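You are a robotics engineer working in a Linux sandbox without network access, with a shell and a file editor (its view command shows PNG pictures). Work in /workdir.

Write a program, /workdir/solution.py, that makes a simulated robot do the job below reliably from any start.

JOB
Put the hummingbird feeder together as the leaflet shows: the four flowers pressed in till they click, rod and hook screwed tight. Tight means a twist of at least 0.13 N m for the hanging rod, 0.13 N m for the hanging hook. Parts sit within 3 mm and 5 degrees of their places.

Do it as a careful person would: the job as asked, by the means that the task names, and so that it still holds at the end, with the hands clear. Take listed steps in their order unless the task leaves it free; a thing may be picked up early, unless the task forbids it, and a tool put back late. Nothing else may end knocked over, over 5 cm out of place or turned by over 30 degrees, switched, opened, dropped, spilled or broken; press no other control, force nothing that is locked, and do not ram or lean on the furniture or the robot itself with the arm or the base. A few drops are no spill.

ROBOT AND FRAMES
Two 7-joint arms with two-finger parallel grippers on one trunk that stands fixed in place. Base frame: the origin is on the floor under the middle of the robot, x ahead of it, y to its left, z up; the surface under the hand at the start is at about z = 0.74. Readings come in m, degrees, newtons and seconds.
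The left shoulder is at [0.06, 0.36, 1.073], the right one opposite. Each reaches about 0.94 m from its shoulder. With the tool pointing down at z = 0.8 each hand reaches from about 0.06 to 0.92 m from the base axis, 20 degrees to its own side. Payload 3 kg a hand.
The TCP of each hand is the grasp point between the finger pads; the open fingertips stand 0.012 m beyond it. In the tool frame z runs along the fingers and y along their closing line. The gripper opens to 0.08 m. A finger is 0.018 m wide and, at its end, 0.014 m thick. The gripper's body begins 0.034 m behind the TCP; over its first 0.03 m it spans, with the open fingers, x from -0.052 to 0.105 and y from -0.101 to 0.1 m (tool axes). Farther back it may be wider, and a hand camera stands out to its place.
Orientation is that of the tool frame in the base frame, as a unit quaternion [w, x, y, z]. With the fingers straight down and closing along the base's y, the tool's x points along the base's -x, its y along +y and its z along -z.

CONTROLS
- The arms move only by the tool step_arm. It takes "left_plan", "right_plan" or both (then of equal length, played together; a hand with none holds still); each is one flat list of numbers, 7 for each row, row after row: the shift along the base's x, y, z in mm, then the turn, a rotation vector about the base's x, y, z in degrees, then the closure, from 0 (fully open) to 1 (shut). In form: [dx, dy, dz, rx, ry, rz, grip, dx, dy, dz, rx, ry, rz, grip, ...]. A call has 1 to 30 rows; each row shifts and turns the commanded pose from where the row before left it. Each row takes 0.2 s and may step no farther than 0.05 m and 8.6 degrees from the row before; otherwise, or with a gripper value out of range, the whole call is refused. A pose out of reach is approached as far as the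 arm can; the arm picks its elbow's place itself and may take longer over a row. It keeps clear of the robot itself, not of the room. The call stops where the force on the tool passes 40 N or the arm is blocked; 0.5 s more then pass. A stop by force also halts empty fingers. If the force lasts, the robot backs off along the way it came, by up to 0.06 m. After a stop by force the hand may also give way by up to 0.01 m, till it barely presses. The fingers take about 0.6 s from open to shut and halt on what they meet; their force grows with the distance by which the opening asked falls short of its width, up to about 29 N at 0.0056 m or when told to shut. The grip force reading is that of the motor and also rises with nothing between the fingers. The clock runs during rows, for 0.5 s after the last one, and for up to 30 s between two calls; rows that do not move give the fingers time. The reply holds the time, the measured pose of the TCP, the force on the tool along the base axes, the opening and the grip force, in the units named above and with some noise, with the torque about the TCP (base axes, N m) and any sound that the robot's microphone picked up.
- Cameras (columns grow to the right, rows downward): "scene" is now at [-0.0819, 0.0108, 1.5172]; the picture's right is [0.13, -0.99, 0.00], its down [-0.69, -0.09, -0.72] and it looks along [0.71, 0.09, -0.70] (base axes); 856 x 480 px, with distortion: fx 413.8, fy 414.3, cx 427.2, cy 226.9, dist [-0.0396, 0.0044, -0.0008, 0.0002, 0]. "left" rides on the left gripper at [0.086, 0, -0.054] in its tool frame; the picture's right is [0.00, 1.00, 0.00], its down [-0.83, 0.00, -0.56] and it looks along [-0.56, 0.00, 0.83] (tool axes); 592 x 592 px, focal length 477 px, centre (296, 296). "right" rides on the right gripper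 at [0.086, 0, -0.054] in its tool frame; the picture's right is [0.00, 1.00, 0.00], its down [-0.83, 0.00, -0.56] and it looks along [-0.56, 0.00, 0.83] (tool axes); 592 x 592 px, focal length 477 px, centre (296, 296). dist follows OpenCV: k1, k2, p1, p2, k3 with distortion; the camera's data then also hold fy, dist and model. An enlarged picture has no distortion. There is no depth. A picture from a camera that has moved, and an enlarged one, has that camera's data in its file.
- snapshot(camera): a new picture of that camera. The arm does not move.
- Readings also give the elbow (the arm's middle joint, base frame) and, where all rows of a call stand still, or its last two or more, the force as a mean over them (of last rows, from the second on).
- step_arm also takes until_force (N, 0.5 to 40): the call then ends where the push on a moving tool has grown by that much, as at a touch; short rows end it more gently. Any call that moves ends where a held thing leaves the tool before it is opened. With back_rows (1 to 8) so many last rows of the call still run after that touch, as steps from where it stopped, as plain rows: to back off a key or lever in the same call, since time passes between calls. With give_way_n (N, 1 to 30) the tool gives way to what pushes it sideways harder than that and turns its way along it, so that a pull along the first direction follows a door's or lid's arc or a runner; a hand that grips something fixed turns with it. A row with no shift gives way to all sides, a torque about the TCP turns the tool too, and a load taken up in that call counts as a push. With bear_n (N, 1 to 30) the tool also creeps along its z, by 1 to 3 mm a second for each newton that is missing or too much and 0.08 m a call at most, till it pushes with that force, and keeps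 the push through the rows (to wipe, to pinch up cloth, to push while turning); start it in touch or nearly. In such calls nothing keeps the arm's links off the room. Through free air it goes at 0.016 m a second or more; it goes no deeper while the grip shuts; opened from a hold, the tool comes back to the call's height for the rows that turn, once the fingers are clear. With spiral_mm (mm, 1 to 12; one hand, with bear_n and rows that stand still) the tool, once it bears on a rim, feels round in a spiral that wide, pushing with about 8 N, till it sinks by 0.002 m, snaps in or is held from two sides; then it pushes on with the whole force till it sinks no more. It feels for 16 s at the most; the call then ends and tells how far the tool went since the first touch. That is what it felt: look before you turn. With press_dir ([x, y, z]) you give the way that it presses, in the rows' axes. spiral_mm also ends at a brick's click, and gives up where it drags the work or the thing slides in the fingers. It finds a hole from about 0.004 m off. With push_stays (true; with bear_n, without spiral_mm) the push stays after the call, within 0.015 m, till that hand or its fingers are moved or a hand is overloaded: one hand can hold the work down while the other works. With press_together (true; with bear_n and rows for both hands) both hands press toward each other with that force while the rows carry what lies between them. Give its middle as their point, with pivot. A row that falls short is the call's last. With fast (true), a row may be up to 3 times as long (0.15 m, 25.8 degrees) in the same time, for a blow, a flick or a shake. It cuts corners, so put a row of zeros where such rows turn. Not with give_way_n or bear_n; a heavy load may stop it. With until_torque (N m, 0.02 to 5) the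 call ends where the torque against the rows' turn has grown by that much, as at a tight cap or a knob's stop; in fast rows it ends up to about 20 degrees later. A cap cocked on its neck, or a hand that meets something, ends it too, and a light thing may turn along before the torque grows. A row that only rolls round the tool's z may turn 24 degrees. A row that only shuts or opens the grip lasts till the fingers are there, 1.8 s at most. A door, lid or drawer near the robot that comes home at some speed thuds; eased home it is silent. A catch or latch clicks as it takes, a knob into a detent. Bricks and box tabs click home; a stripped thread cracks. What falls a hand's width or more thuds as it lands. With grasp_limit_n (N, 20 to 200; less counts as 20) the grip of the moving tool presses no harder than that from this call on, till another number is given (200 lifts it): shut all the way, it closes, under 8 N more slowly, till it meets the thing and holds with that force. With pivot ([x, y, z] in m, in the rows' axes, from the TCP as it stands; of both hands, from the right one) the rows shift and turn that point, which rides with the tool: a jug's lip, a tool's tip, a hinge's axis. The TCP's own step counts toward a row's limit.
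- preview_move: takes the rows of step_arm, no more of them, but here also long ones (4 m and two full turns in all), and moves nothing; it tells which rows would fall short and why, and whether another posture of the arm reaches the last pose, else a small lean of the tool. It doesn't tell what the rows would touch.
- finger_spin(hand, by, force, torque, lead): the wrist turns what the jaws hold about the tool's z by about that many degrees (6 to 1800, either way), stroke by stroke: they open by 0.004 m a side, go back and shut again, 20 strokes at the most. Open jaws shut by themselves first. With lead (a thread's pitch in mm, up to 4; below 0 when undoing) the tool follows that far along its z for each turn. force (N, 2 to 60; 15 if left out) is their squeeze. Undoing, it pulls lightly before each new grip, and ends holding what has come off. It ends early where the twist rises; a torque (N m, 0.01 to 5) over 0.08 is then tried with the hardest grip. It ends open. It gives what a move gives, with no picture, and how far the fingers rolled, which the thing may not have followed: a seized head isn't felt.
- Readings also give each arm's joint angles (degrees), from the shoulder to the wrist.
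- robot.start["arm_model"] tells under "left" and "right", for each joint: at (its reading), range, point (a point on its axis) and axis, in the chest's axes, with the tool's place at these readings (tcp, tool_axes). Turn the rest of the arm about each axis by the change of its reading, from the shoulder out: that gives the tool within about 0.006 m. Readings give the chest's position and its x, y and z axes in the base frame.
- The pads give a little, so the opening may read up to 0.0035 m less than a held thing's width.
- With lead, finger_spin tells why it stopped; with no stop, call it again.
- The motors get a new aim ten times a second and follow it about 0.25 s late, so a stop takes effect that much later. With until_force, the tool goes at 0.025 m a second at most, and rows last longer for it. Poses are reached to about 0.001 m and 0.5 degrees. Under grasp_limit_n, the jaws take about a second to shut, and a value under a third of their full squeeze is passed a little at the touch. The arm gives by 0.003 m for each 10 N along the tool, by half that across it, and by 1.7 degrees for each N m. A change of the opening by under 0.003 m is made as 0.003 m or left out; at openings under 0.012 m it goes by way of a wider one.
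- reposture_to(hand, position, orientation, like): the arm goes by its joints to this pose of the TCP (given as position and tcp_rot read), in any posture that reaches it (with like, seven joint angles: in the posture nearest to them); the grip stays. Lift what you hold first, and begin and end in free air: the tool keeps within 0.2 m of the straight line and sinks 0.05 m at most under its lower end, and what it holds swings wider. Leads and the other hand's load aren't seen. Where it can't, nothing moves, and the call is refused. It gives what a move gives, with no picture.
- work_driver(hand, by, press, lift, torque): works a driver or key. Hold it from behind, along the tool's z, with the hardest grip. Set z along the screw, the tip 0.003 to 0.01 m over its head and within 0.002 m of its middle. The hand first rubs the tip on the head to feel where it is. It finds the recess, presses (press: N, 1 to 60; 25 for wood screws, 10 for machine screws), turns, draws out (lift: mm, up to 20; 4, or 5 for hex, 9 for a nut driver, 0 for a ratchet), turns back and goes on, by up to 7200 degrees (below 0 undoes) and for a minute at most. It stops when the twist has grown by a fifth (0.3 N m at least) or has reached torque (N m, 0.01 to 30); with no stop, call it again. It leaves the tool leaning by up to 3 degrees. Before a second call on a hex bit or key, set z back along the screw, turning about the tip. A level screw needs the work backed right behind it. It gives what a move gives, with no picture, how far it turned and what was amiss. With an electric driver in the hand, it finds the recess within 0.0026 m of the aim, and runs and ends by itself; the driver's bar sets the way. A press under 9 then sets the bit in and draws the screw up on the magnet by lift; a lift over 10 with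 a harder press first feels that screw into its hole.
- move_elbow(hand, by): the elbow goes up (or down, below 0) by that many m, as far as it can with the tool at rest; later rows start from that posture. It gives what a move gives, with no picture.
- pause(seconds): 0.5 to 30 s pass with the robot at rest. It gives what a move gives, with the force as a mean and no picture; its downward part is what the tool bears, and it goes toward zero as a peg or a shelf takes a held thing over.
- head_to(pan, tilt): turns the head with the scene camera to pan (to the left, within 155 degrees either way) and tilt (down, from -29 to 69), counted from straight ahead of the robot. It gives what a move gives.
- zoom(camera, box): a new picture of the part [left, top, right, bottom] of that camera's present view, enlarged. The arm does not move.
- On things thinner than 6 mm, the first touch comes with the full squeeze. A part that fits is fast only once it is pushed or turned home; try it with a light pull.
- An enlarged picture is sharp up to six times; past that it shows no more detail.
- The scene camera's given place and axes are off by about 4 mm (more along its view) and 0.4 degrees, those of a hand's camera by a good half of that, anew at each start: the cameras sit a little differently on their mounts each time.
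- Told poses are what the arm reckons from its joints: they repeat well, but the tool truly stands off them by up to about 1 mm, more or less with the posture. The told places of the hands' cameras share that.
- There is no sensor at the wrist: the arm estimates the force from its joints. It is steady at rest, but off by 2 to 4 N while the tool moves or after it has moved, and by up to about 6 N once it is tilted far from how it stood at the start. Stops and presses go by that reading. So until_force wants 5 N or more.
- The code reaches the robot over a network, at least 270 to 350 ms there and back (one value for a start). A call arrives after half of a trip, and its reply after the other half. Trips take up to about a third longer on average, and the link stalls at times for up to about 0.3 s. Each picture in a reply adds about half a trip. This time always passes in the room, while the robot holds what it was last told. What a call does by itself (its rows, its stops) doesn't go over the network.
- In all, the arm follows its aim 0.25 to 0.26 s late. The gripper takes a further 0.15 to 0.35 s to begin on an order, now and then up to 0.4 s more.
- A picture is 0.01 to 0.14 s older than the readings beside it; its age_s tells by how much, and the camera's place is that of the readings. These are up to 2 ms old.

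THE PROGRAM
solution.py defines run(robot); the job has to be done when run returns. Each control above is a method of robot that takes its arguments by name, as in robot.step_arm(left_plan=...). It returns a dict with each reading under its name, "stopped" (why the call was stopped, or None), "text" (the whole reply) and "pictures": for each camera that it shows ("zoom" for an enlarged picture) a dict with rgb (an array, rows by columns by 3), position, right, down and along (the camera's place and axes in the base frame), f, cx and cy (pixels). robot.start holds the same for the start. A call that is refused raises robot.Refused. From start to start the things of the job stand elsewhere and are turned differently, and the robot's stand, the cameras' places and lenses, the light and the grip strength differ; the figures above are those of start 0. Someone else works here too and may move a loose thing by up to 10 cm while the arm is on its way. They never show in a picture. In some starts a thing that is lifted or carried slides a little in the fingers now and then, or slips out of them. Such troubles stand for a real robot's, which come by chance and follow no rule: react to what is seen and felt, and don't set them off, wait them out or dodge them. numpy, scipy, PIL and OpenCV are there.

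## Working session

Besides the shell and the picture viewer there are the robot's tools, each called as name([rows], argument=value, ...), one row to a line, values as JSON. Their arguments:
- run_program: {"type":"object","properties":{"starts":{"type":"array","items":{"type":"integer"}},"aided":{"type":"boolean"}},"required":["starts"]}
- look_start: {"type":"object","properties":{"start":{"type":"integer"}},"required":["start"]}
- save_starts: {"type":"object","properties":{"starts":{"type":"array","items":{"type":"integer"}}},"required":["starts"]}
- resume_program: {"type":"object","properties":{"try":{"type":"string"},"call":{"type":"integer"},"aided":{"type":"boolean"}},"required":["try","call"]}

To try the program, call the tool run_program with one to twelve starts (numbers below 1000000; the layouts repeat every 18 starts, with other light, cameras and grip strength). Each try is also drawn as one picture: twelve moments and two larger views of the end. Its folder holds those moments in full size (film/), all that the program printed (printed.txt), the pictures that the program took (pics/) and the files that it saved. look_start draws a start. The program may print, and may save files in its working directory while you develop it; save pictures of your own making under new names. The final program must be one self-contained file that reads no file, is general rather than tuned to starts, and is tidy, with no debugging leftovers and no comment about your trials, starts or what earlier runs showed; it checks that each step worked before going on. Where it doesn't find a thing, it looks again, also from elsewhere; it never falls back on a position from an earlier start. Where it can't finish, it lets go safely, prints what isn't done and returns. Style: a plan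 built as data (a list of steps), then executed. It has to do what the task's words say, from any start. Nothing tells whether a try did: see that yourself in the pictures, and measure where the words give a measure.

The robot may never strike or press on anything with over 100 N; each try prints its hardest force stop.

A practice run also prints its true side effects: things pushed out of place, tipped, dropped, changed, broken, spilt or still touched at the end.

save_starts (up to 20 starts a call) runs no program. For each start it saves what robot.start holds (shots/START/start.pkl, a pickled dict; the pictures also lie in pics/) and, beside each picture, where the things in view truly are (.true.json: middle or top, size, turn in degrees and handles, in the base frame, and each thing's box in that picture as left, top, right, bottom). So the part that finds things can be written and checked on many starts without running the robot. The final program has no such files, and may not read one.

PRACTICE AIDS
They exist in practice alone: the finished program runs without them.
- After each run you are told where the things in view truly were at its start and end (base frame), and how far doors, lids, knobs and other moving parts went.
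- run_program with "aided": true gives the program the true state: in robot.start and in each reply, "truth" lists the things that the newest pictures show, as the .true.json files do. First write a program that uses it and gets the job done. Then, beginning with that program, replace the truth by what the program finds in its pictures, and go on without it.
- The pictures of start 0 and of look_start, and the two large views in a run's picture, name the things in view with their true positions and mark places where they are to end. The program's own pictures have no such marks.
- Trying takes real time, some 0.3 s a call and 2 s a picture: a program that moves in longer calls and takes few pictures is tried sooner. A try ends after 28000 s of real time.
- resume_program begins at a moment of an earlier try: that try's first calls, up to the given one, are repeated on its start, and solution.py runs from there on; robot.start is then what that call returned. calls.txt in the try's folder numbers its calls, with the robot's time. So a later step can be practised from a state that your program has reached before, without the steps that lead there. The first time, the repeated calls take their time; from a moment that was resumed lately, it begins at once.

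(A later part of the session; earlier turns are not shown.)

```bash
cd /workdir; cat dev/p4_arm.py dev/p5_hand.py dev/p6_scene.py
```

```text
# ---------------------------------------------------------------- arms

ELBOW_UP = np.array([0., 15., 0., 110., 0., 65., -45.])
ELBOW_OUT = np.array([-45., 75., 65., 115., -45., 40., -70.])


class Arm:
    """Kinematics of one arm, for whole batches of postures (degrees)."""

    def __init__(self, model, chest):
        self.at = np.array(model["at"], float)
        self.low, self.high = np.array(model["range"], float).T
        self.points = np.array(model["point"], float) + chest
        self.ways = unit(np.array(model["axis"], float))
        self.tool = pose(model["tcp"] + chest, Rot.from_matrix(np.transpose(model["tool_axes"])).as_matrix())

    def forward(self, q):
        """The tool's poses, and a point and the axis of every joint."""
        angles = np.radians(np.atleast_2d(q) - self.at)
        n = len(angles)
        R, t = np.tile(np.eye(3), (n, 1, 1)), np.zeros((n, 3))
        points, ways = np.zeros((n, 7, 3)), np.zeros((n, 7, 3))
        for j in range(7):
            points[:, j], ways[:, j] = R @ self.points[j] + t, R @ self.ways[j]
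            k, a = skew(self.ways[j]), angles[:, j, None, None]
            R = R @ (np.eye(3) + np.sin(a) * k + (1 - np.cos(a)) * (k @ k))
            t = points[:, j] - R @ self.points[j]
        return pose(t, R) @ self.tool, points, ways

    def solve(self, goals, seed, style=None):
        """Postures near the seeds or the style that reach the goals, and their room to the joint limits (below 0: none)."""
        goals = np.reshape(goals, (-1, 4, 4))
        q = np.array(np.broadcast_to(seed, (len(goals), 7)), float)
        weight = np.array([1, 1, 1, .3, .3, .3])
        for rest in range(8 if style is None else 45, -1, -1):
            tool, points, ways = self.forward(q)
            shift, spin = difference(tool, goals)
            error = np.hstack([shift, np.radians(spin)]) * weight
            J = np.swapaxes(np.concatenate([np.cross(ways, place(tool)[:, None] - points), ways], 2) * weight, 1, 2)
            Jt = np.swapaxes(J, 1, 2)
            back = Jt @ np.linalg.inv(J @ Jt + 2e-4 * np.eye(6))
            step = np.degrees(back @ error[..., None])[..., 0]
            if rest > 8:
                wish = (style - q) * [.02, 0, .08, 0, .05, 0, 0] + 0.5 * (np.clip(q, self.low + 25, self.high - 25) - q)
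                step += wish - (back @ (J @ wish[..., None]))[..., 0]
            step *= np.minimum(1, 15 / (np.abs(step).max(1, keepdims=True) + 1e-9))
            q = np.clip(q + step, self.low + 1, self.high - 1)
        room = np.minimum(np.minimum(q - self.low, self.high - q).min(1), np.minimum(q[:, 3] - 25, q[:, 5] - 8))
        return q, np.where(norm(error) < 1.5 * MM, room, -1.)

    def postures(self, goals, style=ELBOW_UP):
        """A posture in that style for every goal, and its room."""
        goals = np.reshape(goals, (-1, 4, 4))
        best, room = np.tile(style, (len(goals), 1)), np.full(len(goals), -1.)
        for roll in (-45., -150., 60.):
            todo = np.flatnonzero(room < 20)
            if len(todo):
                q, new = self.solve(goals[todo], np.r_[style[:6], roll], style)
                better = new > room[todo]
                best[todo[better]], room[todo[better]] = q[better], new[better]
        return best, room

    def spare(self, q):
        """How far the wrist can still turn the tool clockwise."""
        return self.high[6] - q[6] if self.ways[6] @ axis(self.tool) > 0 else q[6] - self.low[6]

    def balls(self, q):
        """For every posture, balls (centre, radius) that cover upper arm, elbow, forearm and wrist."""
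        _, p, way = self.forward(q)
        forearm = way[:, 4] * np.sign(np.sum(way[:, 4] * (p[:, 3] - p[:, 5]), 1, keepdims=True))
        parts = [*((p[:, 0] + share * (p[:, 2] - p[:, 0]), .07) for share in (.4, .7, 1)),
                 *((p[:, 5] + forearm * length, .075) for length in (.08, .15, .22, .29, .36)),
                 *((p[:, 3] + way[:, 3] * side, .065) for side in (-.06, .06)),
                 *((p[:, 5] + way[:, 5] * side, .058) for side in (-.07, 0, .07))]
        return np.stack([balls(centres, radius) for centres, radius in parts], 1)


def balls(centres, radius):
    return np.c_[centres, np.full(len(centres), radius)]


def box(x, y, z):
    """Centre and half size of a box given by its spans in mm."""
    spans = np.array([x, y, z], float) * MM
    return spans.mean(1), np.abs(spans[:, 1] - spans[:, 0]) / 2


def box_around(points):
    return box(*np.c_[points.min(0), points.max(0)] / MM)


def gripper_boxes(opening, shut=None):
    """The gripper in its tool frame: pads, shanks, body, camera, wrist; with `shut`, all that it sweeps in closing so far."""
    inner, outer = np.array([opening if shut is None else shut, opening]) / MM / 2
    return [*(box((-9, 9), (s * inner, s * (outer + 14)), (-6, 12)) for s in (-1, 1)),
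            *(box((-11, 11), (s * (inner + 7), s * (outer + 26)), (-34, -6)) for s in (-1, 1)),
            box((-23, 23), (-103, 103), (-60, -34)), box((-33, 33), (-105, 105), (-110, -55)),
            box((-53, -25), (-19, 19), (-86, -45)), box((70, 110), (-17, 17), (-84, -44)),
            box((25, 80), (-8, 8), (-105, -68)), box((-48, 48), (-48, 48), (-250, -100)),
            box((-48, 48), (-95, 95), (-160, -105))]


def box_points(boxes, spacing=1.):
    """Points on the faces of boxes; at the widest spacing, their corners."""
    found = []
    for centre, half in boxes:
        shares = grid(*(np.linspace(-1, 1, int(2 * h / spacing) + 2) for h in half)).reshape(-1, 3)
        found.append(centre + half * shares[np.abs(shares).max(1) == 1])
    return np.vstack(found)


def box_gaps(poses, boxes, obstacles):
    """For every pose of a tool, the least distance from its boxes to any of the balls."""
    gaps = np.ones(len(poses))
    radii = np.float32(obstacles[:, 3])
    for first in range(0, len(poses) if len(obstacles) else 0, 40):
        batch = slice(first, first + 40)
        local = np.ascontiguousarray(np.moveaxis(carry(inverse(poses[batch]), obstacles[:, :3]), -1, 0), np.float32)
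        nearest = np.inf
        for centre, half in boxes:
            squares = sum(np.maximum(np.abs(along - float(c)) - float(h), 0) ** 2 for along, c, h in zip(local, centre, half))
            nearest = np.minimum(nearest, squares)
        gaps[batch] = (np.sqrt(nearest) - radii).min(1)
    return gaps


def ball_gaps(sets, obstacles):
    """For every set of balls, its least distance to the obstacles."""
    return np.array([(cdist(own[:, :3], obstacles[:, :3]) - own[:, 3:] - obstacles[:, 3]).min() for own in sets])


# ---------------------------------------------------------------- hands

CAMERA = pose([0.086, 0, -0.054], turn(Y, -34.15) @ turn(UP, 90))
FOCAL, PIXELS = 476.7, 592
WIDE = 0.08
STILL = (np.zeros(3), np.zeros(3))


def tool(azimuth, tilt=0.):
    """The tool pointing down with its camera toward an azimuth, then tilted so that the camera rises."""
    return turn(UP, np.add(azimuth, 180)) @ turn(Y, tilt) @ DOWN


def backed(T, by):
    return shifted(T, -axis(T) * by)


class Link:
    """The robot, its latest readings and what it has heard."""

    def __init__(self, robot):
        self.robot, self.state, self.heard = robot, dict(robot.start), ""

    def call(self, control, **arguments):
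        try:
            reply = getattr(self.robot, control)(**arguments)
        except self.robot.Refused as refusal:
            raise Refusal(f"{control} was refused: {refusal}") from refusal
        self.state.update(reply)
        self.heard += "".join(line for line in reply["text"].splitlines() if "heard" in line)
        return reply


class Hand:
    """One arm with its gripper, its camera and the thing that it holds."""

    def __init__(self, link, name):
        self.link, self.name, self.side = link, name, 1 if name == "left" else -1
        self.arm = Arm(link.state["arm_model"][name], np.array(link.state["chest position"]))
        self.mount, self.calibrated, self.balance = CAMERA, False, None
        self.closure = 1 - min(self.opening, WIDE) / WIDE
        self.load = self.hold = self.seat = self.taken = None

    def read(self, what):
        return np.array(self.link.state[f"{self.name}_{what}"], float)

    @property
    def pose(self):
        w, *xyz = self.read("tcp_rot")
        return pose(self.read("position"), Rot.from_quat([*xyz, w]).as_matrix())

    @property
    def joints(self):
        return self.read("joint angles")

    @property
    def opening(self):
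        return float(self.read("opening"))

    @property
    def spare(self):
        return self.arm.spare(self.joints)

    @property
    def azimuth(self):
        return heading(axes(self.pose) @ X)

    def boxes(self):
        """The gripper and its load, in the tool frame."""
        load = [box_around(carry(self.seat, self.load.shape.corners))] if self.load else []
        return gripper_boxes(self.opening) + load

    def shell(self, T=None):
        """The gripper and its load as an obstacle, where they are or in another pose."""
        return balls(carry(self.pose if T is None else T, box_points(self.boxes(), 0.014)), 2 * MM)

    def links(self):
        return self.arm.balls(self.joints)[0]

    def screens(self):
        return [(self.pose @ pose(centre), half + 0.5 * MM) for centre, half in gripper_boxes(self.opening)]

    def follow(self, reply):
        """Keeps the load's pose up to date, and notices its loss."""
        if self.load:
            if self.opening < self.hold.least or "left the tool" in str(reply["stopped"]):
                lost, self.load = self.load, None
                raise Trouble(f"the {lost.shape.name} slipped out of the {self.name} hand")
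            self.load.pose = self.pose @ self.seat
        return reply

    def rows(self, rows, **options):
        """Plays rows of (shift in m, turn in degrees) with the grip as it is."""
        for first in range(0, len(rows), 30):
            plan = [float(v) for shift, spin in rows[first:first + 30] for v in (*(shift / MM), *spin, self.closure)]
            reply = self.follow(self.link.call("step_arm", **{f"{self.name}_plan": plan}, **options))
            if reply["stopped"]:
                break
        return reply

    def step(self, shift, spin=(0, 0, 0), pace=0.025, **options):
        """A straight move; `pace` is the longest row."""
        count = int(max(1, np.ceil(norm(shift) / pace), np.ceil(norm(spin) / 7)))
        return self.rows([(np.divide(shift, count), np.divide(spin, count))] * count + [STILL] * 2, **options)

    def move(self, T, **options):
        return self.step(*difference(self.pose, T), **options)

    def settle(self, T):
        """Moves to a pose in free air and trims what is left."""
        for _ in range(2):
            shift, spin = difference(self.pose, T)
            if (norm(shift) > 0.3 * MM or norm(spin) > 0.5) and self.step(shift, spin)["stopped"]:
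                raise Trouble(f"the {self.name} hand met something on its way")

    def roll(self, degrees, about=None, rise=0., **options):
        """Turns about the tool's axis, or about the vertical through a point (below 0: clockwise from above)."""
        count = int(np.ceil(abs(degrees) / (23 if about is None else 8))) or 1
        arm = 0 * X if about is None else place(self.pose) - about
        shifts = np.diff(turn(UP, np.linspace(0, degrees, count + 1)) @ arm, axis=0)
        way = UP if about is not None else -axis(self.pose)
        lift = [(UP * rise, 0 * X)] if rise else []
        return self.rows(lift + [(shift, way * degrees / count) for shift in shifts] + [STILL], **options)

    def repose(self, T, q):
        x, y, z, w = Rot.from_matrix(axes(T)).as_quat()
        reply = self.follow(self.link.call("reposture_to", hand=self.name, position=place(T).tolist(),
                                           orientation=[float(v) for v in (w, x, y, z)], like=[float(v) for v in q]))
        if reply["stopped"]:
            raise Trouble(f"the {self.name} arm was stopped: {reply['stopped']}")

    def jaws(self, opening):
        self.load = None
        closure = float(np.clip(1 - opening / WIDE, 0, 1))
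        if closure != self.closure:
            self.closure = closure
            self.rows([STILL])

    def take(self, thing, hold):
        """Shuts the jaws on a thing, which they bring to their middle."""
        self.jaws(0)
        if not hold.least < self.opening < hold.width + 3 * MM:
            raise Trouble(f"the {self.name} hand shut to {self.opening / MM:.1f} mm on the {thing.shape.name}")
        seat = inverse(self.pose) @ thing.pose
        self.load, self.hold, self.taken = thing, hold, axes(thing.pose)
        self.seat = shifted(seat, -Y * carry(seat, UP * hold.level)[1])

    def look(self, centre=None, radius=None):
        """A picture; with a centre, enlarged to show that much around it."""
        camera = self.pose @ self.mount
        if centre is None:
            picture = self.link.call("snapshot", camera=self.name)["pictures"][self.name]
        else:
            local = carry(inverse(camera), centre)
            half = np.clip(FOCAL * radius * norm(local) / local[2] ** 2, 50, PIXELS / 2)
            middle = np.clip(PIXELS / 2 + FOCAL * local[:2] / local[2], half, PIXELS - half)
            corners = [int(round(v)) for v in (*(middle - half), *(middle + half))]
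            picture = self.link.call("zoom", camera=self.name, box=corners)["pictures"]["zoom"]
        return View(picture, camera, self.screens()[:4], 1 if self.balance is None else self.balance)

    def calibrate(self):
        """Finds how the camera sits on the gripper from the edges of the finger pads."""
        view, pads = self.look(), pads_shape(self.opening)
        view.screens = []
        starts = [shifted(self.pose, axes(view.camera) @ way * 4 * MM) for way in (0 * X, X, -X, Y, -Y)]
        best = max((fit(pads, T, [view], (5, 5, 5, .15, .15, .2)) for T in starts), key=lambda found: found.score)
        if best.score > 0.6:
            self.mount, self.calibrated = inverse(best.pose) @ view.camera, True

    def balance_colours(self):
        """Takes the camera's colour cast from a picture that the table fills."""
        picture = cv2.blur(self.look().rgb[:400], (5, 5)) + 1
        self.balance = TABLE_HUE / np.median((picture / picture[..., 1:2]).reshape(-1, 3), 0)

    def twist(self):
        """The torque about the vertical, as a mean of many readings."""
        return np.mean([self.link.call("pause", seconds=0.5)[f"{self.name}_wrist_torque"][2] for _ in range(12)])


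# ---------------------------------------------------------------- the table and what is on it

PARTS = (DISH, COVER, FLOWER, FLOWER, FLOWER, FLOWER, ROD, MOAT, HOOK)
SURE = 0.45
BACK = grid(np.arange(0.89, 1.06, 0.005), np.arange(-0.5, 0.7, 0.005), [TABLE])[:, :, 0]


class Scene:
    """The board, the loose parts, and the parts that have become the feeder."""

    def __init__(self, edge):
        self.board, self.loose, self.feeder, self.unseen = None, [], [], []
        self.near, self.bare = edge, np.zeros(BACK.shape[:2], bool)

    @property
    def things(self):
        return [thing for thing in (self.board, *self.loose, *self.feeder) if thing]

    def besides(self, *things):
        return [thing for thing in self.things if thing not in things]

    def mounted(self, shape):
        return [thing for thing in self.feeder if thing.shape is shape]

    def missing(self, held=()):
        shapes = [BOARD, *PARTS]
        for thing in (*self.things, *held):
            shapes.remove(thing.shape)
        return shapes

    def add(self, thing):
        """Notes a thing; one seen at about the height of the table or of the board's floor rests right on it."""
        gap = min(thing.cloud[:, 2].min() - np.array([TABLE, TABLE + 8 * MM]), key=abs)
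        thing.pose = shifted(thing.pose, -UP * gap * (abs(gap) < 3.3 * MM))
        if thing.shape is BOARD:
            self.board = thing
        else:
            self.loose.append(thing)

    def note_bare(self, views):
        """Notes where the table behind the parts shows bare; elsewhere something may stand on it."""
        for view in views:
            colour = view.sample(cv2.blur(view.rgb, (5, 5)), view.project(BACK)) + 4
            table = norm(np.log(colour / colour[..., 1:2] / TABLE_HUE)) < 0.24
            spots = BACK.reshape(-1, 3)
            seen = ~view.hidden(spots)
            parts = view.among(self.things, None, BACK.mean((0, 1))).hidden(spots, behind=0) & seen
            self.bare |= ndimage.median_filter((seen & table.ravel() | parts).reshape(table.shape), 5)

    def shift_feeder(self, part, T):
        """Slides and turns the whole feeder on the table so that one of its parts gets to a pose."""
        change = upright(pose([*place(T)[:2], place(part.pose)[2]], axes(T))) @ inverse(part.pose)
        for thing in self.feeder:
            thing.pose = change @ thing.pose

    def obstacles(self, focus=None, but=None):
        """The things as balls: coarse ones, and fine ones round a point."""
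        found = [balls(np.array([[0, 0, -9.]]), 0)]
        for thing in self.besides(but) + self.unseen:
            coarse = carry(thing.pose, thing.shape.sparse)
            if focus is not None:
                fine = thing.cloud
                found.append(balls(fine[norm(fine - focus) < 0.06], 0))
                coarse = coarse[np.abs(norm(coarse - focus) - 0.18) < 0.125]
            found.append(balls(coarse, 2 * MM))
        found = np.vstack(found)
        return found[np.abs(found[:, 2] - TABLE) > 2 * MM]

    def room(self, poses, boxes):
        """How far a tool stays above the table, and short of whatever stands behind the parts."""
        x, y, z = np.moveaxis(carry(poses, box_points(boxes, 0.08)), -1, 0)
        free = ndimage.minimum_filter(np.cumprod(self.bare, 0).sum(0), 9)
        far = np.interp(y, BACK[0, :, 1], BACK[0, 0, 0] + 0.005 * free)
        return np.minimum(z - TABLE, far + 0.3 * (z - TABLE) - x).min(-1)

    def free_spots(self, radius, ys, but=None):
        """Spots on the near part of the table, and how far a round thing would stand from all others there."""
        spots = grid(np.arange(self.near + 0.1, 0.7, 0.01), ys, [TABLE]).reshape(-1, 3)
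        gaps = [cdist(spots[:, :2], carry(thing.pose, thing.shape.sparse)[:, :2]).min(1) + 0.035 * (thing.shape is COVER)
                for thing in self.besides(but)]
        return spots, np.min(gaps, 0) - radius

    def find_big(self, shape, views, centre, floor=TABLE, doubt=STANDING):
        found = best_fit(shape, flat_guesses(shape, views, centre, floor), views, doubt, reaches=COARSE, slack=1.5)
        return found.pose if found.score > (0.38 if shape is BOARD else 0.55) else None

    def find_cover(self, views, centre):
        """The cover's pose, on the table or else on top of something."""
        found = self.find_big(COVER, views, centre)
        for height in (0.028, 0.012, 0.044):
            if found is None:
                found = self.find_big(COVER, views, centre, TABLE + height, FREE)
        return found

    def feeder_spin(self, views, most, load=None):
        """By how much the cover has turned, at the most by so many degrees, from where its spokes and flowers show."""
        cover, flowers = self.mounted(COVER)[0], self.mounted(FLOWER)
        spins = np.arange(-most, most, 0.5)
        frames, merit = cover.pose @ pose(R=turn(UP, spins)), -np.abs(spins) / 1000
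        spokes = [np.vstack(around(np.linspace((81, y, 10.7), (89, y, 14.9), 5) @ turn(UP, 45).T, 4)) for y in (0, -4.5, 4.5)]
        petals, beyond = (np.vstack([circle(radius, 13.5, n=18) for radius in radii]) for radii in ((4, 10, 13), (19, 21)))
        for view in views:
            view = view.among({*self.besides(cover, *flowers, *self.mounted(DISH)), load} - {None}, None, cover.middle)
            middle, *sides = (view.shows("red", carry(frames, points * MM)) for points in spokes)
            merit += np.nansum(middle - np.maximum(*sides), 1) / 10
            for port in PORTS:
                inner, outer = (np.nansum(view.shows("yellow", carry(frames, (port + points) * MM)), 1) / len(points)
                                for points in (petals, beyond))
                filled = any(norm(place(flower.pose) - carry(cover.pose, port * MM)) < 0.01 for flower in flowers)
                merit += inner - outer if filled else -inner
        return spins[np.argmax(merit)]

    def turn_feeder(self, views, most, load=None):
        """Takes up the turn that the feeder shows, and returns it."""
        cover, spin = self.mounted(COVER)[0], self.feeder_spin(views, most, load)
        self.shift_feeder(cover, cover.pose @ pose(R=turn(UP, spin)))
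        return spin
```

```bash
cd /workdir; cat dev/p7_planner.py
```

```text
# ---------------------------------------------------------------- choosing grips, postures and paths

class Hold:
    """Grips on one section of a part, as poses of the TCP in the part's frame, and what they are good for.

    From a grip the part can be mounted, or passed to the other hand, or only be shifted to a better spot.
    """

    def __init__(self, use, width, play, grips, costs, level):
        self.use, self.grips, self.costs, self.level = use, grips, costs, level * MM
        self.width, self.opening, self.least = width * MM, (width + play) * MM, max(width - 4.5, 1.5) * MM
        self.boxes = gripper_boxes(self.opening, self.width)


def across(use, width, play, level, tilts, below=False, spins=range(0, 360, 15), backs=(0, 2, 4)):
    """The jaws close across the part's axis; the fingers reach to `level` on it, from above or from below (mm)."""
    tilt, spin, back = grid(tilts, spins, backs).reshape(-1, 3).T
    R, side = turn(Y, tilt) @ DOWN, np.where(tilt < 0, -1, 1)
    corner = np.outer(side * np.interp(np.abs(tilt), [0, 20, 45, 70, 90], [9, 4.5, 0.5, -4, -8]), X)
    offset = np.einsum("nij,nj->ni", R, np.c_[-9 * side, 0 * side, 12 + back])
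    grips = pose(UP * level * MM, turn(UP, spin) @ turn(X, 180 * below)) @ pose((corner - offset) * MM, R)
    return Hold(use, width, play, grips, 0.25 * back + (use == "mount") * (tilt / 55) ** 2, level)


def lengthwise(use, length, play, spins):
    """The jaws close along the hook's axis on its lowest `length` (mm); the fingertips stay short of its wire."""
    spin, roll, back = grid(spins, (90, 270), (0, 1)).reshape(-1, 3).T
    short = np.maximum(2.3 + 12 * np.cos(np.radians(spin)), 3.5) + back
    grips = pose(UP * length / 2 * MM, turn(UP, spin) @ turn(Y, 90) @ turn(UP, roll))
    return Hold(use, length, play, grips @ pose(np.outer(short + 12, UP) * MM, DOWN), short - 3.5, length / 2)


HOLDS = {
    DISH: [across("mount", 13.5, 16, 35.5, range(-30, 31, 10), backs=[0])],
    COVER: [across("mount", 29, 16, 15.5, range(-20, 21, 10), backs=[0])],
    FLOWER: [across("mount", 16, 8, 14.5, range(-30, 51, 10)),
             across("pass", 8.8, 8, 7.1, range(-60, 91, 10), below=True, backs=(0, 2)),
             across("shift", 16, 8, 14.5, (-90, -75, -60, -45, 60, 75, 90))],
    ROD: [across("mount", 20.7, 10, 86, [0], backs=[0]), across("pass", 5.4, 11, 38, (-90, -80, -70, -60)),
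          across("shift", 20.7, 10, 80, (-30, -20, -10, 10, 20, 30, 40), backs=[0]),
          across("shift", 20.7, 10, 76, (-90, 90))],
    MOAT: [across("mount", 49.5, 10, 7, range(-30, 41, 10)), across("pass", 49.5, 10, 18, range(-40, 91, 10), below=True)],
    HOOK: [across("mount", 4, 12, 41.5, [0], spins=(0, 180), backs=[0]),
           across("pass", 21.8, 7, 0, (-90, -85), spins=range(0, 360, 10), backs=(0, 2, 4, 5)),
           across("pass", 21.8, 7, 14, (60, 70, 80), below=True, spins=range(0, 360, 10)),
           across("shift", 4, 12, 41.5, (-30, -15, 15, 30), spins=(0, 180), backs=[0]),
           lengthwise("shift", 17.5, 7, range(66, 295, 6))],
}
TURNING = (HOLDS[ROD][0], HOLDS[HOOK][0])
DETOURS = {"mount": 0, "pass": 3, "shift": 9}
APPROACH = 0.05
Option = namedtuple("Option", "cost index pose posture")
Pickup = namedtuple("Pickup", "cost hand thing hold grip use posture")
Meeting = namedtuple("Meeting", "cost giver taker hold grip")


def tightness(gaps, ample=6 * MM):
    """What it costs to pass that close to something."""
    return np.where(gaps > ample / 8, 6 * np.maximum(1 - gaps / ample, 0) ** 2, np.inf)


def raised(T, height):
    return shifted(T, np.multiply.outer(np.maximum(height - place(T)[..., 2], 0), UP))


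def spun(poses, step=15):
    """The poses, each turned in steps about the vertical through it."""
    poses = np.reshape(poses, (-1, 1, 4, 4))
    return pose(place(poses), turn(UP, np.arange(0, 360, step)) @ axes(poses)).reshape(-1, 4, 4)


class Planner:
    """Picks the cheapest of many candidate poses; moves nothing."""

    def __init__(self, scene, hands):
        self.scene, self.hands = scene, hands

    def other(self, hand):
        return self.hands[hand is self.hands[0]]

    def clearance(self, poses, costs, boxes, obstacles, ample=6 * MM):
        """The costs of the poses, with their nearness to the table and to the obstacles added."""
        costs = costs + tightness(self.scene.room(poses, boxes) * 1.5, ample)
        possible = np.isfinite(costs)
        costs[possible] += tightness(box_gaps(poses[possible], boxes, obstacles), ample)
        return costs

    def options(self, hand, poses, costs, links=None, shell=None, style=ELBOW_UP):
        """The poses that the arm reaches, clear of another arm's links and shell; the cheapest first."""
        stretch = norm(place(backed(poses, 0.207)) - hand.arm.points[0])
        order = np.argsort(costs + np.maximum(stretch - 0.7, 0) * 20 + (stretch > 0.81) * 1e3)[:120]
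        order = order[np.isfinite(costs[order])]
        if not len(order):
            return []
        q, room = hand.arm.postures(poses[order], style)
        total = costs[order] + np.where(room > 3, 25 / (np.abs(room) + 3), np.inf)
        if links is not None:
            gaps = ball_gaps(hand.arm.balls(q), np.vstack([links, shell]))
            total += tightness(np.minimum(gaps, box_gaps(poses[order], hand.boxes(), links)) - 0.02, 0.05)
        return [Option(total[i], order[i], poses[order[i]], q[i]) for i in np.argsort(total) if np.isfinite(total[i])]

    def pickups(self, thing):
        """The best few ways for either hand to take a loose thing."""
        obstacles, own, found = self.scene.obstacles(thing.middle, but=thing), balls(thinned(thing.cloud, 3 * MM), 0), []
        for hold in HOLDS[thing.shape]:
            poses = thing.pose @ hold.grips
            slant = angle(axis(poses), -UP)
            costs = self.clearance(poses, np.where(slant < 78, hold.costs + (slant / 70) ** 2, np.inf), hold.boxes, obstacles)
            for moved, boxes, others in ((shifted(poses, UP * 0.02), hold.boxes, obstacles), (poses, hold.boxes[2:], own)):
                costs[np.isinf(self.clearance(moved, costs, boxes, others))] = np.inf
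            for hand in self.hands:
                found += [Pickup(best.cost + DETOURS[hold.use], hand, thing, hold, hold.grips[best.index], hold.use, best.posture)
                          for best in self.options(hand, poses, costs)[:12:4]]
        return found

    def pickup(self, things, seats):
        """The cheapest way to take one of the things; a grip from which it can't go on serves to shift it."""
        best = None
        for way in sorted((way for thing in things for way in self.pickups(thing)), key=lambda way: way.cost):
            if best and way.cost > best.cost - 1:
                break
            onward = (self.delivery(way.hand, way.hold, inverse(way.grip), seats) if way.use == "mount" else
                      self.meeting(way.hand, way.thing.shape, way.hold, inverse(way.grip)) if way.use == "pass" else None)
            way = (way._replace(cost=way.cost + onward.cost) if onward else
                   way._replace(cost=way.cost + 2 + DETOURS["shift"] - DETOURS[way.use], use="shift"))
            best = min(best or way, way, key=lambda way: way.cost)
        return best

    def delivery(self, hand, hold, seat, seats):
        """The best pose of the tool for setting its load onto one of the seats; its camera looks toward the other hand."""
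        poses = spun(seats) @ inverse(seat)
        costs = self.clearance(poses, 0.4 * (1 - hand.side * axes(poses)[:, 1, 0]), hold.boxes,
                               self.scene.obstacles(place(seats).mean(0)))
        return min(self.options(hand, poses, costs), default=None,
                   key=lambda option: option.cost + (hold in TURNING) * max(240 - hand.arm.spare(option.posture), 0) / 25)

    def meeting(self, giver, shape, given, seat):
        """Poses in which the other hand can take the giver's load by its final hold."""
        taker, hold = self.other(giver), HOLDS[shape][0]
        fingers = balls(carry(inverse(seat), box_points(given.boxes, 5 * MM)), 0)
        grips = hold.grips[hold.costs < 0.01]
        beside = tightness(box_gaps(grips, hold.boxes, fingers) - 3 * MM, 8 * MM)
        if np.isinf(beside).all():
            return None
        azimuth, slant, spin, y, z = grid(taker.side * np.array([50, 90, 130]), (10, 40, 70, 100), range(0, 360, 30),
                                          (-0.15, -0.03), (0.9, 0.97, 1.04)).reshape(-1, 5).T
        parts = pose(np.c_[0 * y + self.scene.near + 0.18, y, z], turn(UP, azimuth) @ turn(Y, slant) @ turn(UP, spin))
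        obstacles, poses = self.scene.obstacles()[::3], parts @ inverse(seat)
        costs = (z - 0.9) * 6 + (angle(axis(poses), -giver.side * Y - UP) / 60) ** 2 + (slant / 110) ** 2
        costs[np.argsort(costs)[400:]] = np.inf
        costs = self.clearance(poses, costs, given.boxes, obstacles, 0.06)
        found = []
        for offer in self.options(giver, poses, costs)[:24:2]:
            takes = parts[offer.index] @ grips
            shell = balls(carry(offer.pose, box_points(given.boxes, 0.03)), 0)
            costs = self.clearance(takes, beside, hold.boxes, obstacles, 0.06)
            for take in self.options(taker, takes, costs, giver.arm.balls(offer.posture)[0], shell)[:1]:
                found.append(Meeting(offer.cost + take.cost, offer, take, hold, grips[take.index]))
        return min(found, key=lambda meeting: meeting.cost, default=None)

    def lookout(self, worker, points):
        """A pose from which the other hand's camera sees the points past the worker, across the worker's own view."""
        watcher, focus = self.other(worker), points.mean(0)
        azimuth, elevation, distance = grid(range(0, 360, 15), (18, 26, 36), (0.27, 0.34)).reshape(-1, 3).T
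        R = tool(azimuth, elevation - 44)
        eyes = focus + turn(UP, azimuth) @ turn(Y, -elevation) @ X * distance[:, None]
        poses = np.concatenate([[watcher.pose], pose(eyes - R @ place(CAMERA), R)])
        costs = self.clearance(poses, 0, gripper_boxes(WIDE), np.vstack([self.scene.obstacles()[::2], worker.shell()]), 0.07)
        screens, own = worker.screens()[4:], place(worker.pose @ CAMERA) - focus
        for i in np.flatnonzero(np.isfinite(costs)):
            camera = poses[i] @ CAMERA
            way = place(camera) - focus
            hidden = np.any([blocked(place(camera), points, *screen) for screen in screens], 0)
            costs[i] += (12 * hidden.mean() + ((angle(way, own) - 95) / 35) ** 2 + (angle(axis(camera), -way) / 22) ** 4
                         + 5 * norm(way) + ((angle(way, UP) - 62) / 15) ** 2 + 0.7 * (i > 0))
        return next(iter(self.options(watcher, poses, costs, worker.links(), worker.shell())), None)

    def leaning(self, worker):
        """A pose in which the other hand's shut fingers bear on the cover between two flowers while the worker turns."""
        helper, cover = self.other(worker), self.scene.mounted(COVER)[0]
        gap, aside, tilt = grid((45, 135, 225, 315), range(-60, 61, 10), (-36, -40, -44)).reshape(-1, 3).T
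        gap = gap + heading(axes(cover.pose) @ X)
        R = tool(gap + aside, tilt)
        poses = pose(place(cover.pose) + turn(UP, gap) @ [0.047, 0, 0.0125] - R @ [0.009, 0, 0.012], R)
        shell = np.vstack([worker.shell(worker.pose @ pose(R=turn(UP, spin))) for spin in (0, 15, 30)])
        boxes = gripper_boxes(0)
        costs = self.clearance(shifted(poses, UP * 5 * MM), (aside / 60) ** 2, boxes, self.scene.obstacles(place(cover.pose)))
        costs += tightness(box_gaps(poses, boxes, shell), 0.04)
        return next(iter(self.options(helper, poses, costs, worker.links(), shell[::3], ELBOW_OUT)), None)

    def route(self, hand, goal, posture):
        """Poses and postures by which the arm gets to the goal: straight up, across by its joints, straight down."""
        other, boxes = self.other(hand), hand.boxes()
        things, arm = self.scene.obstacles(but=hand.load), np.vstack([other.links(), other.shell()[::2]])
        for height in (0, 0.86, 0.92, 0.98, 1.05):
            ends = raised(np.array([hand.pose, goal]), height)
            q, room = hand.arm.solve(ends, [hand.joints, posture])
            if room[1] < 0:
                continue
            path = np.vstack([np.linspace(hand.joints, q[0], 5), np.linspace(*q, 35), np.linspace(q[1], posture, 5)])
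            poses = hand.arm.forward(path)[0]
            way = np.r_[0, np.cumsum(norm(np.diff(carry(poses, box_points(boxes)), axis=0)).max(1))]
            gaps = np.minimum(box_gaps(poses, boxes, things), self.scene.room(poses, boxes))
            need = np.minimum(np.minimum(gaps[0] + 0.1 * way, gaps[-1] + 0.1 * (way[-1] - way)), 0.035) - 2 * MM
            apart = np.minimum(box_gaps(poses, boxes, arm), ball_gaps(hand.arm.balls(path), arm))
            if np.all(gaps >= need) and apart.min() > min(apart[0] - 2 * MM, 0.02):
                return ends, q
```

```bash
cd /workdir; sed -n 1,280p dev/p8_builder.py
```

```text
# ---------------------------------------------------------------- doing the work

SWEEPS = [((0.73, 0.28), (130, -130)), ((0.73, -0.1), (130, -130)), ((0.62, 0.08), (130, -130)),
          ((0.68, -0.22), (150, -100)), ((0.74, 0.1), (115, -155)), ((0.64, -0.08), (115, -155)), ((0.66, 0.32), (115, -155))]
HOVER = 0.014
LOOSE = 0.045
POKES = [0 * X, 0 * X, *around(X * 1.2 * MM, 5), *around(X * 2.2 * MM, 7)]
TIGHTEN_AT = {"left": 130, "right": -70}
TWIST = 0.2


class Builder:
    """The skills of the two hands."""

    def __init__(self, robot):
        self.link = Link(robot)
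        self.hands = [Hand(self.link, name) for name in HANDS]
        self.scene = Scene(near_edge(robot.start["pictures"]["scene"]))
        self.planner = Planner(self.scene, self.hands)
        self.other = self.planner.other

    # ------------------------------------------------------------ getting about

    def travel(self, hand, goal, posture=None, yielding=True):
        """Takes a hand to a pose in free air; if the other arm is in the way, that is parked first."""
        q, room = hand.arm.postures(goal) if posture is None else hand.arm.solve(goal, posture)
        if room[0] < 0:
            raise Trouble(f"a pose is out of the {hand.name} hand's reach")
        if norm(np.r_[difference(hand.pose, goal)] / np.repeat([2 * MM, 1], 3)) < 1:
            return
        route = self.planner.route(hand, goal, q[0])
        if not route and yielding:
            self.park(self.other(hand), False)
            route = self.planner.route(hand, goal, q[0])
        if not route and norm(place(goal) - place(self.parking(hand))) > 0.01:
            self.park(hand, False)
            route = self.planner.route(hand, goal, q[0])
        if not route:
            raise Trouble(f"there is no free way for the {hand.name} arm")
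        (start, end), postures = route
        if norm(place(start) - place(hand.pose)) > 3 * MM:
            hand.move(start, pace=0.035)
        try:
            hand.repose(end, postures[1])
        except Refusal:
            for between in np.linspace(*postures, 4)[1:]:
                hand.repose(hand.arm.forward(between)[0][0], between)
        if norm(place(goal) - place(end)) > 3 * MM and hand.move(goal)["stopped"]:
            raise Trouble(f"the {hand.name} hand met something on its way")

    def parking(self, hand):
        return pose([0.45, hand.side * 0.45, 1.02], DOWN)

    def park(self, hand, yielding=True):
        self.travel(hand, self.parking(hand), yielding=yielding)

    def withdraw(self, hand, opening):
        hand.jaws(opening)
        hand.move(backed(hand.pose, APPROACH))

    # ------------------------------------------------------------ finding things

    def overlook(self, centre, azimuths):
        """Two pictures of the table round a centre, from two sides."""
        pairs = sorted(zip(self.hands, azimuths), key=lambda pair: pair[0].side * (place(pair[0].pose)[1] - centre[1]))
        for first, (hand, azimuth) in zip((True, False), pairs):
            if not hand.load:
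                hand.jaws(WIDE)
            self.travel(hand, pose(centre + turn(UP, azimuth) @ [0.2, 0, 0.375], tool(azimuth)), yielding=first)
        for hand in self.hands:
            if not hand.calibrated and not hand.load:
                hand.calibrate()
            if hand.balance is None:
                hand.balance_colours()
        return [hand.look() for hand in self.hands]

    def survey(self, step):
        """Finds the board and all loose parts anew, also on the step's seats, from further places till none is missing."""
        scene = self.scene
        sweeps = SWEEPS[1:] + SWEEPS[:1] if scene.mounted(COVER) else SWEEPS
        before, scene.board, scene.loose = scene.besides(*scene.feeder), None, []
        scene.unseen = before
        for centre, azimuths in sweeps:
            centre = np.array([*centre, TABLE])
            try:
                views = self.overlook(centre, azimuths)
            except Trouble:
                continue
            self.find_feeder(views, centre)
            for shape in {DISH, COVER, BOARD}.intersection(scene.missing()):
                found = scene.find_cover(views, centre) if shape is COVER else scene.find_big(shape, views, centre)
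                if found is not None and abs(place(found)[1] - centre[1]) < 0.24:
                    scene.add(Thing(shape, found))
            if scene.board or centre[1] < 0.2:
                self.find_small(views, centre, carry(self.seats(step), step.shape.middle) if step.base else [])
            scene.note_bare(views)
            if not scene.missing():
                break
        scene.unseen = []

    def find_small(self, views, centre, likely):
        """Looks closely at every lump of a missing part's colour, then at the likely points."""
        scene = self.scene
        for colour in ("yellow", "red"):
            tried = []
            while shapes := {shape for shape in scene.missing() if shape.colour == colour and shape is not COVER}:
                middles = [(lump.min(0) + lump.max(0)) / 2 for lump in lumps(colour, views, centre, scene.things)]
                point = next((p for p in (*middles, *likely) if all(norm(p - q) > 0.015 for q in tried)), None)
                if point is None:
                    break
                tried.append(point)
                radius = max(shape.radius for shape in shapes) + 0.025
                thing = recognise(shapes, [hand.look(point, radius).among(scene.things, colour, point) for hand in self.hands], point)
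                if thing and all(norm(thing.middle - known.middle) > 0.01 for known in scene.things if known.shape is thing.shape):
                    scene.add(thing)

    def find_feeder(self, views, centre, load=None):
        """Takes up the feeder's place and turn from pictures in which it may have moved; tells whether it showed."""
        scene = self.scene
        if not scene.feeder:
            return False
        base = (scene.mounted(COVER) or scene.feeder)[0]
        found = scene.find_big(base.shape, views, centre, place(base.pose)[2])
        if found is None:
            return False
        scene.shift_feeder(base, pose(place(found), axes(base.pose)))
        if base.shape is COVER:
            scene.turn_feeder(views, 180, load)
        return True

    def sight(self, hand, thing, doubt, starts=None):
        """Brings a thing's pose up to date from the hand's own camera, close by."""
        view = hand.look(thing.middle, thing.shape.radius + 0.012)
        view = view.among(self.scene.besides(thing), thing.shape.colour, thing.middle)
        starts = starts or [shifted(thing.pose, axes(view.camera) @ way * 4 * MM) for way in (0 * X, X, -X, Y, -Y)]
        found = best_fit(thing.shape, starts, [view], doubt, slack=0.05)
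        if found.score < SURE:
            raise Trouble(f"the {thing.shape.name} is not where it should be")
        thing.pose = found.pose

    def sight_load(self, hand):
        """Finds how the load sits in the fingers, in which it may have slid or swung."""
        moves = [pose(np.array([x, 0, z]) * MM, turn(Y, spin)) for x, z, spin in
                 ((0, 0, 0), (0, 0, 15), (0, 0, -15), (0, 5, 0), (4, 0, 0), (-4, 0, 0), (0, 3, 35), (0, 3, -35))]
        self.sight(hand, hand.load, (2, 2, 2, 10, 10, 10), [hand.pose @ move @ hand.seat for move in moves])
        hand.seat = inverse(hand.pose) @ hand.load.pose

    def compare(self, hand, part, base):
        """Fits a part and the base that it goes on in pictures of both hands; returns their fits."""
        watcher, scene = self.other(hand), self.scene
        views = [hand.look(), watcher.look(carry(part.pose, UP * 5 * MM), max(part.shape.radius, 0.05) + 0.01)]
        views[1].screens += hand.screens()
        things, doubts = (part, base), ((3, 3, 3, 8, 8, 8), (4, 4, 1, 0.3, 0.3, 4))
        for reaches in ((6, 5, 4, 3, 2), (2, 1.5, 1, 0.7, 0.7)):
            sets = [[view.among([t for t in {*scene.things, part} if t is not thing], thing.shape.colour, part.middle)
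                     for view in views] for thing in things]
            fits = fit_together([t.shape for t in things], [t.pose for t in things], sets, doubts, reaches, (0.05, 2.5))
            if reaches[0] > 2:
                part.pose, views = fits[0].pose, fits[0].views
                scene.shift_feeder(base, fits[1].pose)
                if base.shape is COVER:
                    scene.turn_feeder(views, 45, part)
        return fits

    # ------------------------------------------------------------ taking and passing parts

    def close_in(self, hand, thing, hold, grip):
        """Goes from the approach pose onto a thing, with a last look at it, and shuts the jaws."""
        self.sight(hand, thing, (3, 3, 2, 3, 3, 3))
        goal = thing.pose @ grip
        hand.settle(backed(goal, 0.03))
        hand.move(goal, until_force=7)
        if norm(place(goal) - place(hand.pose)) > 3 * MM:
            hand.move(goal, until_force=7)
        if norm(place(goal) - place(hand.pose)) > 3 * MM:
            raise Trouble(f"the {hand.name} hand met something short of the {thing.shape.name}")
        hand.take(thing, hold)

    def grasp(self, things, step):
        """Takes hold of one of the things where it lies; returns how."""
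        way = self.planner.pickup(things, self.seats(step))
        if way is None:
            raise Trouble(f"no {step.shape.name} is in sight and within reach")
        way.hand.jaws(way.hold.opening)
        self.travel(way.hand, backed(way.thing.pose @ way.grip, APPROACH), way.posture)
        self.close_in(way.hand, way.thing, way.hold, way.grip)
        self.scene.loose.remove(way.thing)
        return way

    def fetch(self, step):
        """Gets a loose part of the step's shape into a hand that can mount it; returns that hand."""
        for _ in range(3):
            way = self.grasp([thing for thing in self.scene.loose if thing.shape is step.shape], step)
            way.hand.step(UP * 0.05, pace=0.008)
            if step.base:
                self.sight_load(way.hand)
            if way.use != "shift":
                return way.hand if way.use == "mount" else self.hand_over(way.hand)
            self.put_down(way.hand)
            self.survey(step)
        raise Trouble(f"the {step.shape.name} offers no grip by which to mount it")

    def hand_over(self, giver):
        taker, thing = self.other(giver), giver.load
        meeting = self.planner.meeting(giver, thing.shape, giver.hold, giver.seat)
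        if meeting is None:
            raise Trouble(f"the hands cannot meet to pass the {thing.shape.name}")
        self.travel(giver, meeting.giver.pose, meeting.giver.posture)
        taker.jaws(meeting.hold.opening)
        self.travel(taker, backed(meeting.taker.pose, APPROACH), meeting.taker.posture, yielding=False)
        self.sight_load(giver)
        self.close_in(taker, Thing(thing.shape, thing.pose), meeting.hold, meeting.grip)
        self.withdraw(giver, giver.hold.opening)
        return taker

    def put_down(self, hand):
        """Sets the load on a free spot of the table: upright if the grip allows, else as it lay before."""
        thing, hold, scene = hand.load, hand.hold, self.scene
        spots, gaps = scene.free_spots(thing.shape.radius, np.arange(-0.24, 0.3, 0.02))
        spot = spots[np.argmax(np.minimum(gaps, 0.09) - 0.1 * norm(spots[:, :2] - [0.65, 0]))]
        for rest, drop in ((axes(upright(thing.pose)), 0), (hand.taken, 0), (hand.taken, 0.004), (hand.taken, 0.015)):
            poses = spun(pose(spot + UP * (drop - (thing.shape.corners @ rest.T)[:, 2].min()), rest)) @ inverse(hand.seat)
            options = self.planner.options(hand, poses, self.planner.clearance(poses, 0, hold.boxes, scene.obstacles(spot)))
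            if options:
                self.travel(hand, shifted(options[0].pose, UP * 0.02), options[0].posture)
                hand.step(-UP * 0.021, until_force=6)
                scene.loose.append(thing)
                return self.withdraw(hand, hold.opening)
        raise Trouble(f"there is no place to put the {thing.shape.name} down")

    def recover(self):
        """Frees both hands, from whatever state they are in."""
        for hand in sorted(self.hands, key=lambda hand: hand.load is not None):
            if hand.load in self.scene.feeder or hand.load and all(h.load for h in self.hands):
                self.withdraw(hand, hand.hold.opening)
            elif hand.load:
                hand.step(UP * 0.04)
            elif box_gaps(hand.pose[None], hand.boxes(), np.vstack([self.scene.obstacles(), self.other(hand).shell()]))[0] < 0.02:
                self.withdraw(hand, hand.opening + 8 * MM if hand.closure < 1 or hand.opening > MM else 0)
        for hand in self.hands:
            if hand.load:
                self.put_down(hand)

    # ------------------------------------------------------------ mounting parts

    def seats(self, step):
        """The poses in which the step's part may end."""
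        scene = self.scene
        if step.base is None:
            dish = next((thing for thing in scene.loose if thing.shape is DISH), None)
            spots, gaps = scene.free_spots(0.096, np.arange(0, 0.24, 0.01), but=dish)
            stretch = np.max([norm(spots - hand.arm.points[0] * [1, 1, 0] - UP * TABLE) for hand in self.hands], 0)
            return pose(spots[[np.argmax(np.minimum(gaps, 0.08) - 0.1 * stretch - np.maximum(stretch - 0.74, 0))]])
        seats = scene.mounted(step.base)[0].pose @ pose(np.array(step.seats) * MM)
        return np.array([T for T in seats if all(norm(place(T) - place(t.pose)) > 0.01 for t in scene.mounted(FLOWER))])

    def bring(self, hand, step):
        """Carries the load to above a seat; returns that seat."""
        seats = self.seats(step)
        best = self.planner.delivery(hand, hand.hold, hand.seat, seats)
        if best is None:
            raise Trouble(f"the {hand.name} hand cannot bring the {step.shape.name} to its place")
        self.travel(hand, shifted(best.pose, UP * (step.rim * MM + HOVER)), best.posture)
        return seats[np.argmin(norm(place(seats) - place(hand.load.pose)))]

    def watch(self, hand, seat):
        """Sets the other hand where its camera sees the load and its seat."""
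        watcher, part = self.other(hand), hand.load
        points = np.vstack([carry(part.pose, part.shape.sparse[part.shape.sparse[:, 2] < 0.025]),
                            place(seat) + circle(0.02, 0.01, n=16)])
        best = self.planner.lookout(hand, points)
        if best is None:
            raise Trouble(f"the {watcher.name} hand finds no place to watch from")
        watcher.jaws(WIDE)
        self.travel(watcher, best.pose, best.posture, yielding=False)

    def align(self, hand, base, offset):
        """Brings the load upright over its seat on the base; returns the seat as seen, or None if that isn't near."""
        for _ in range(4):
            held, found = self.compare(hand, hand.load, base)
```

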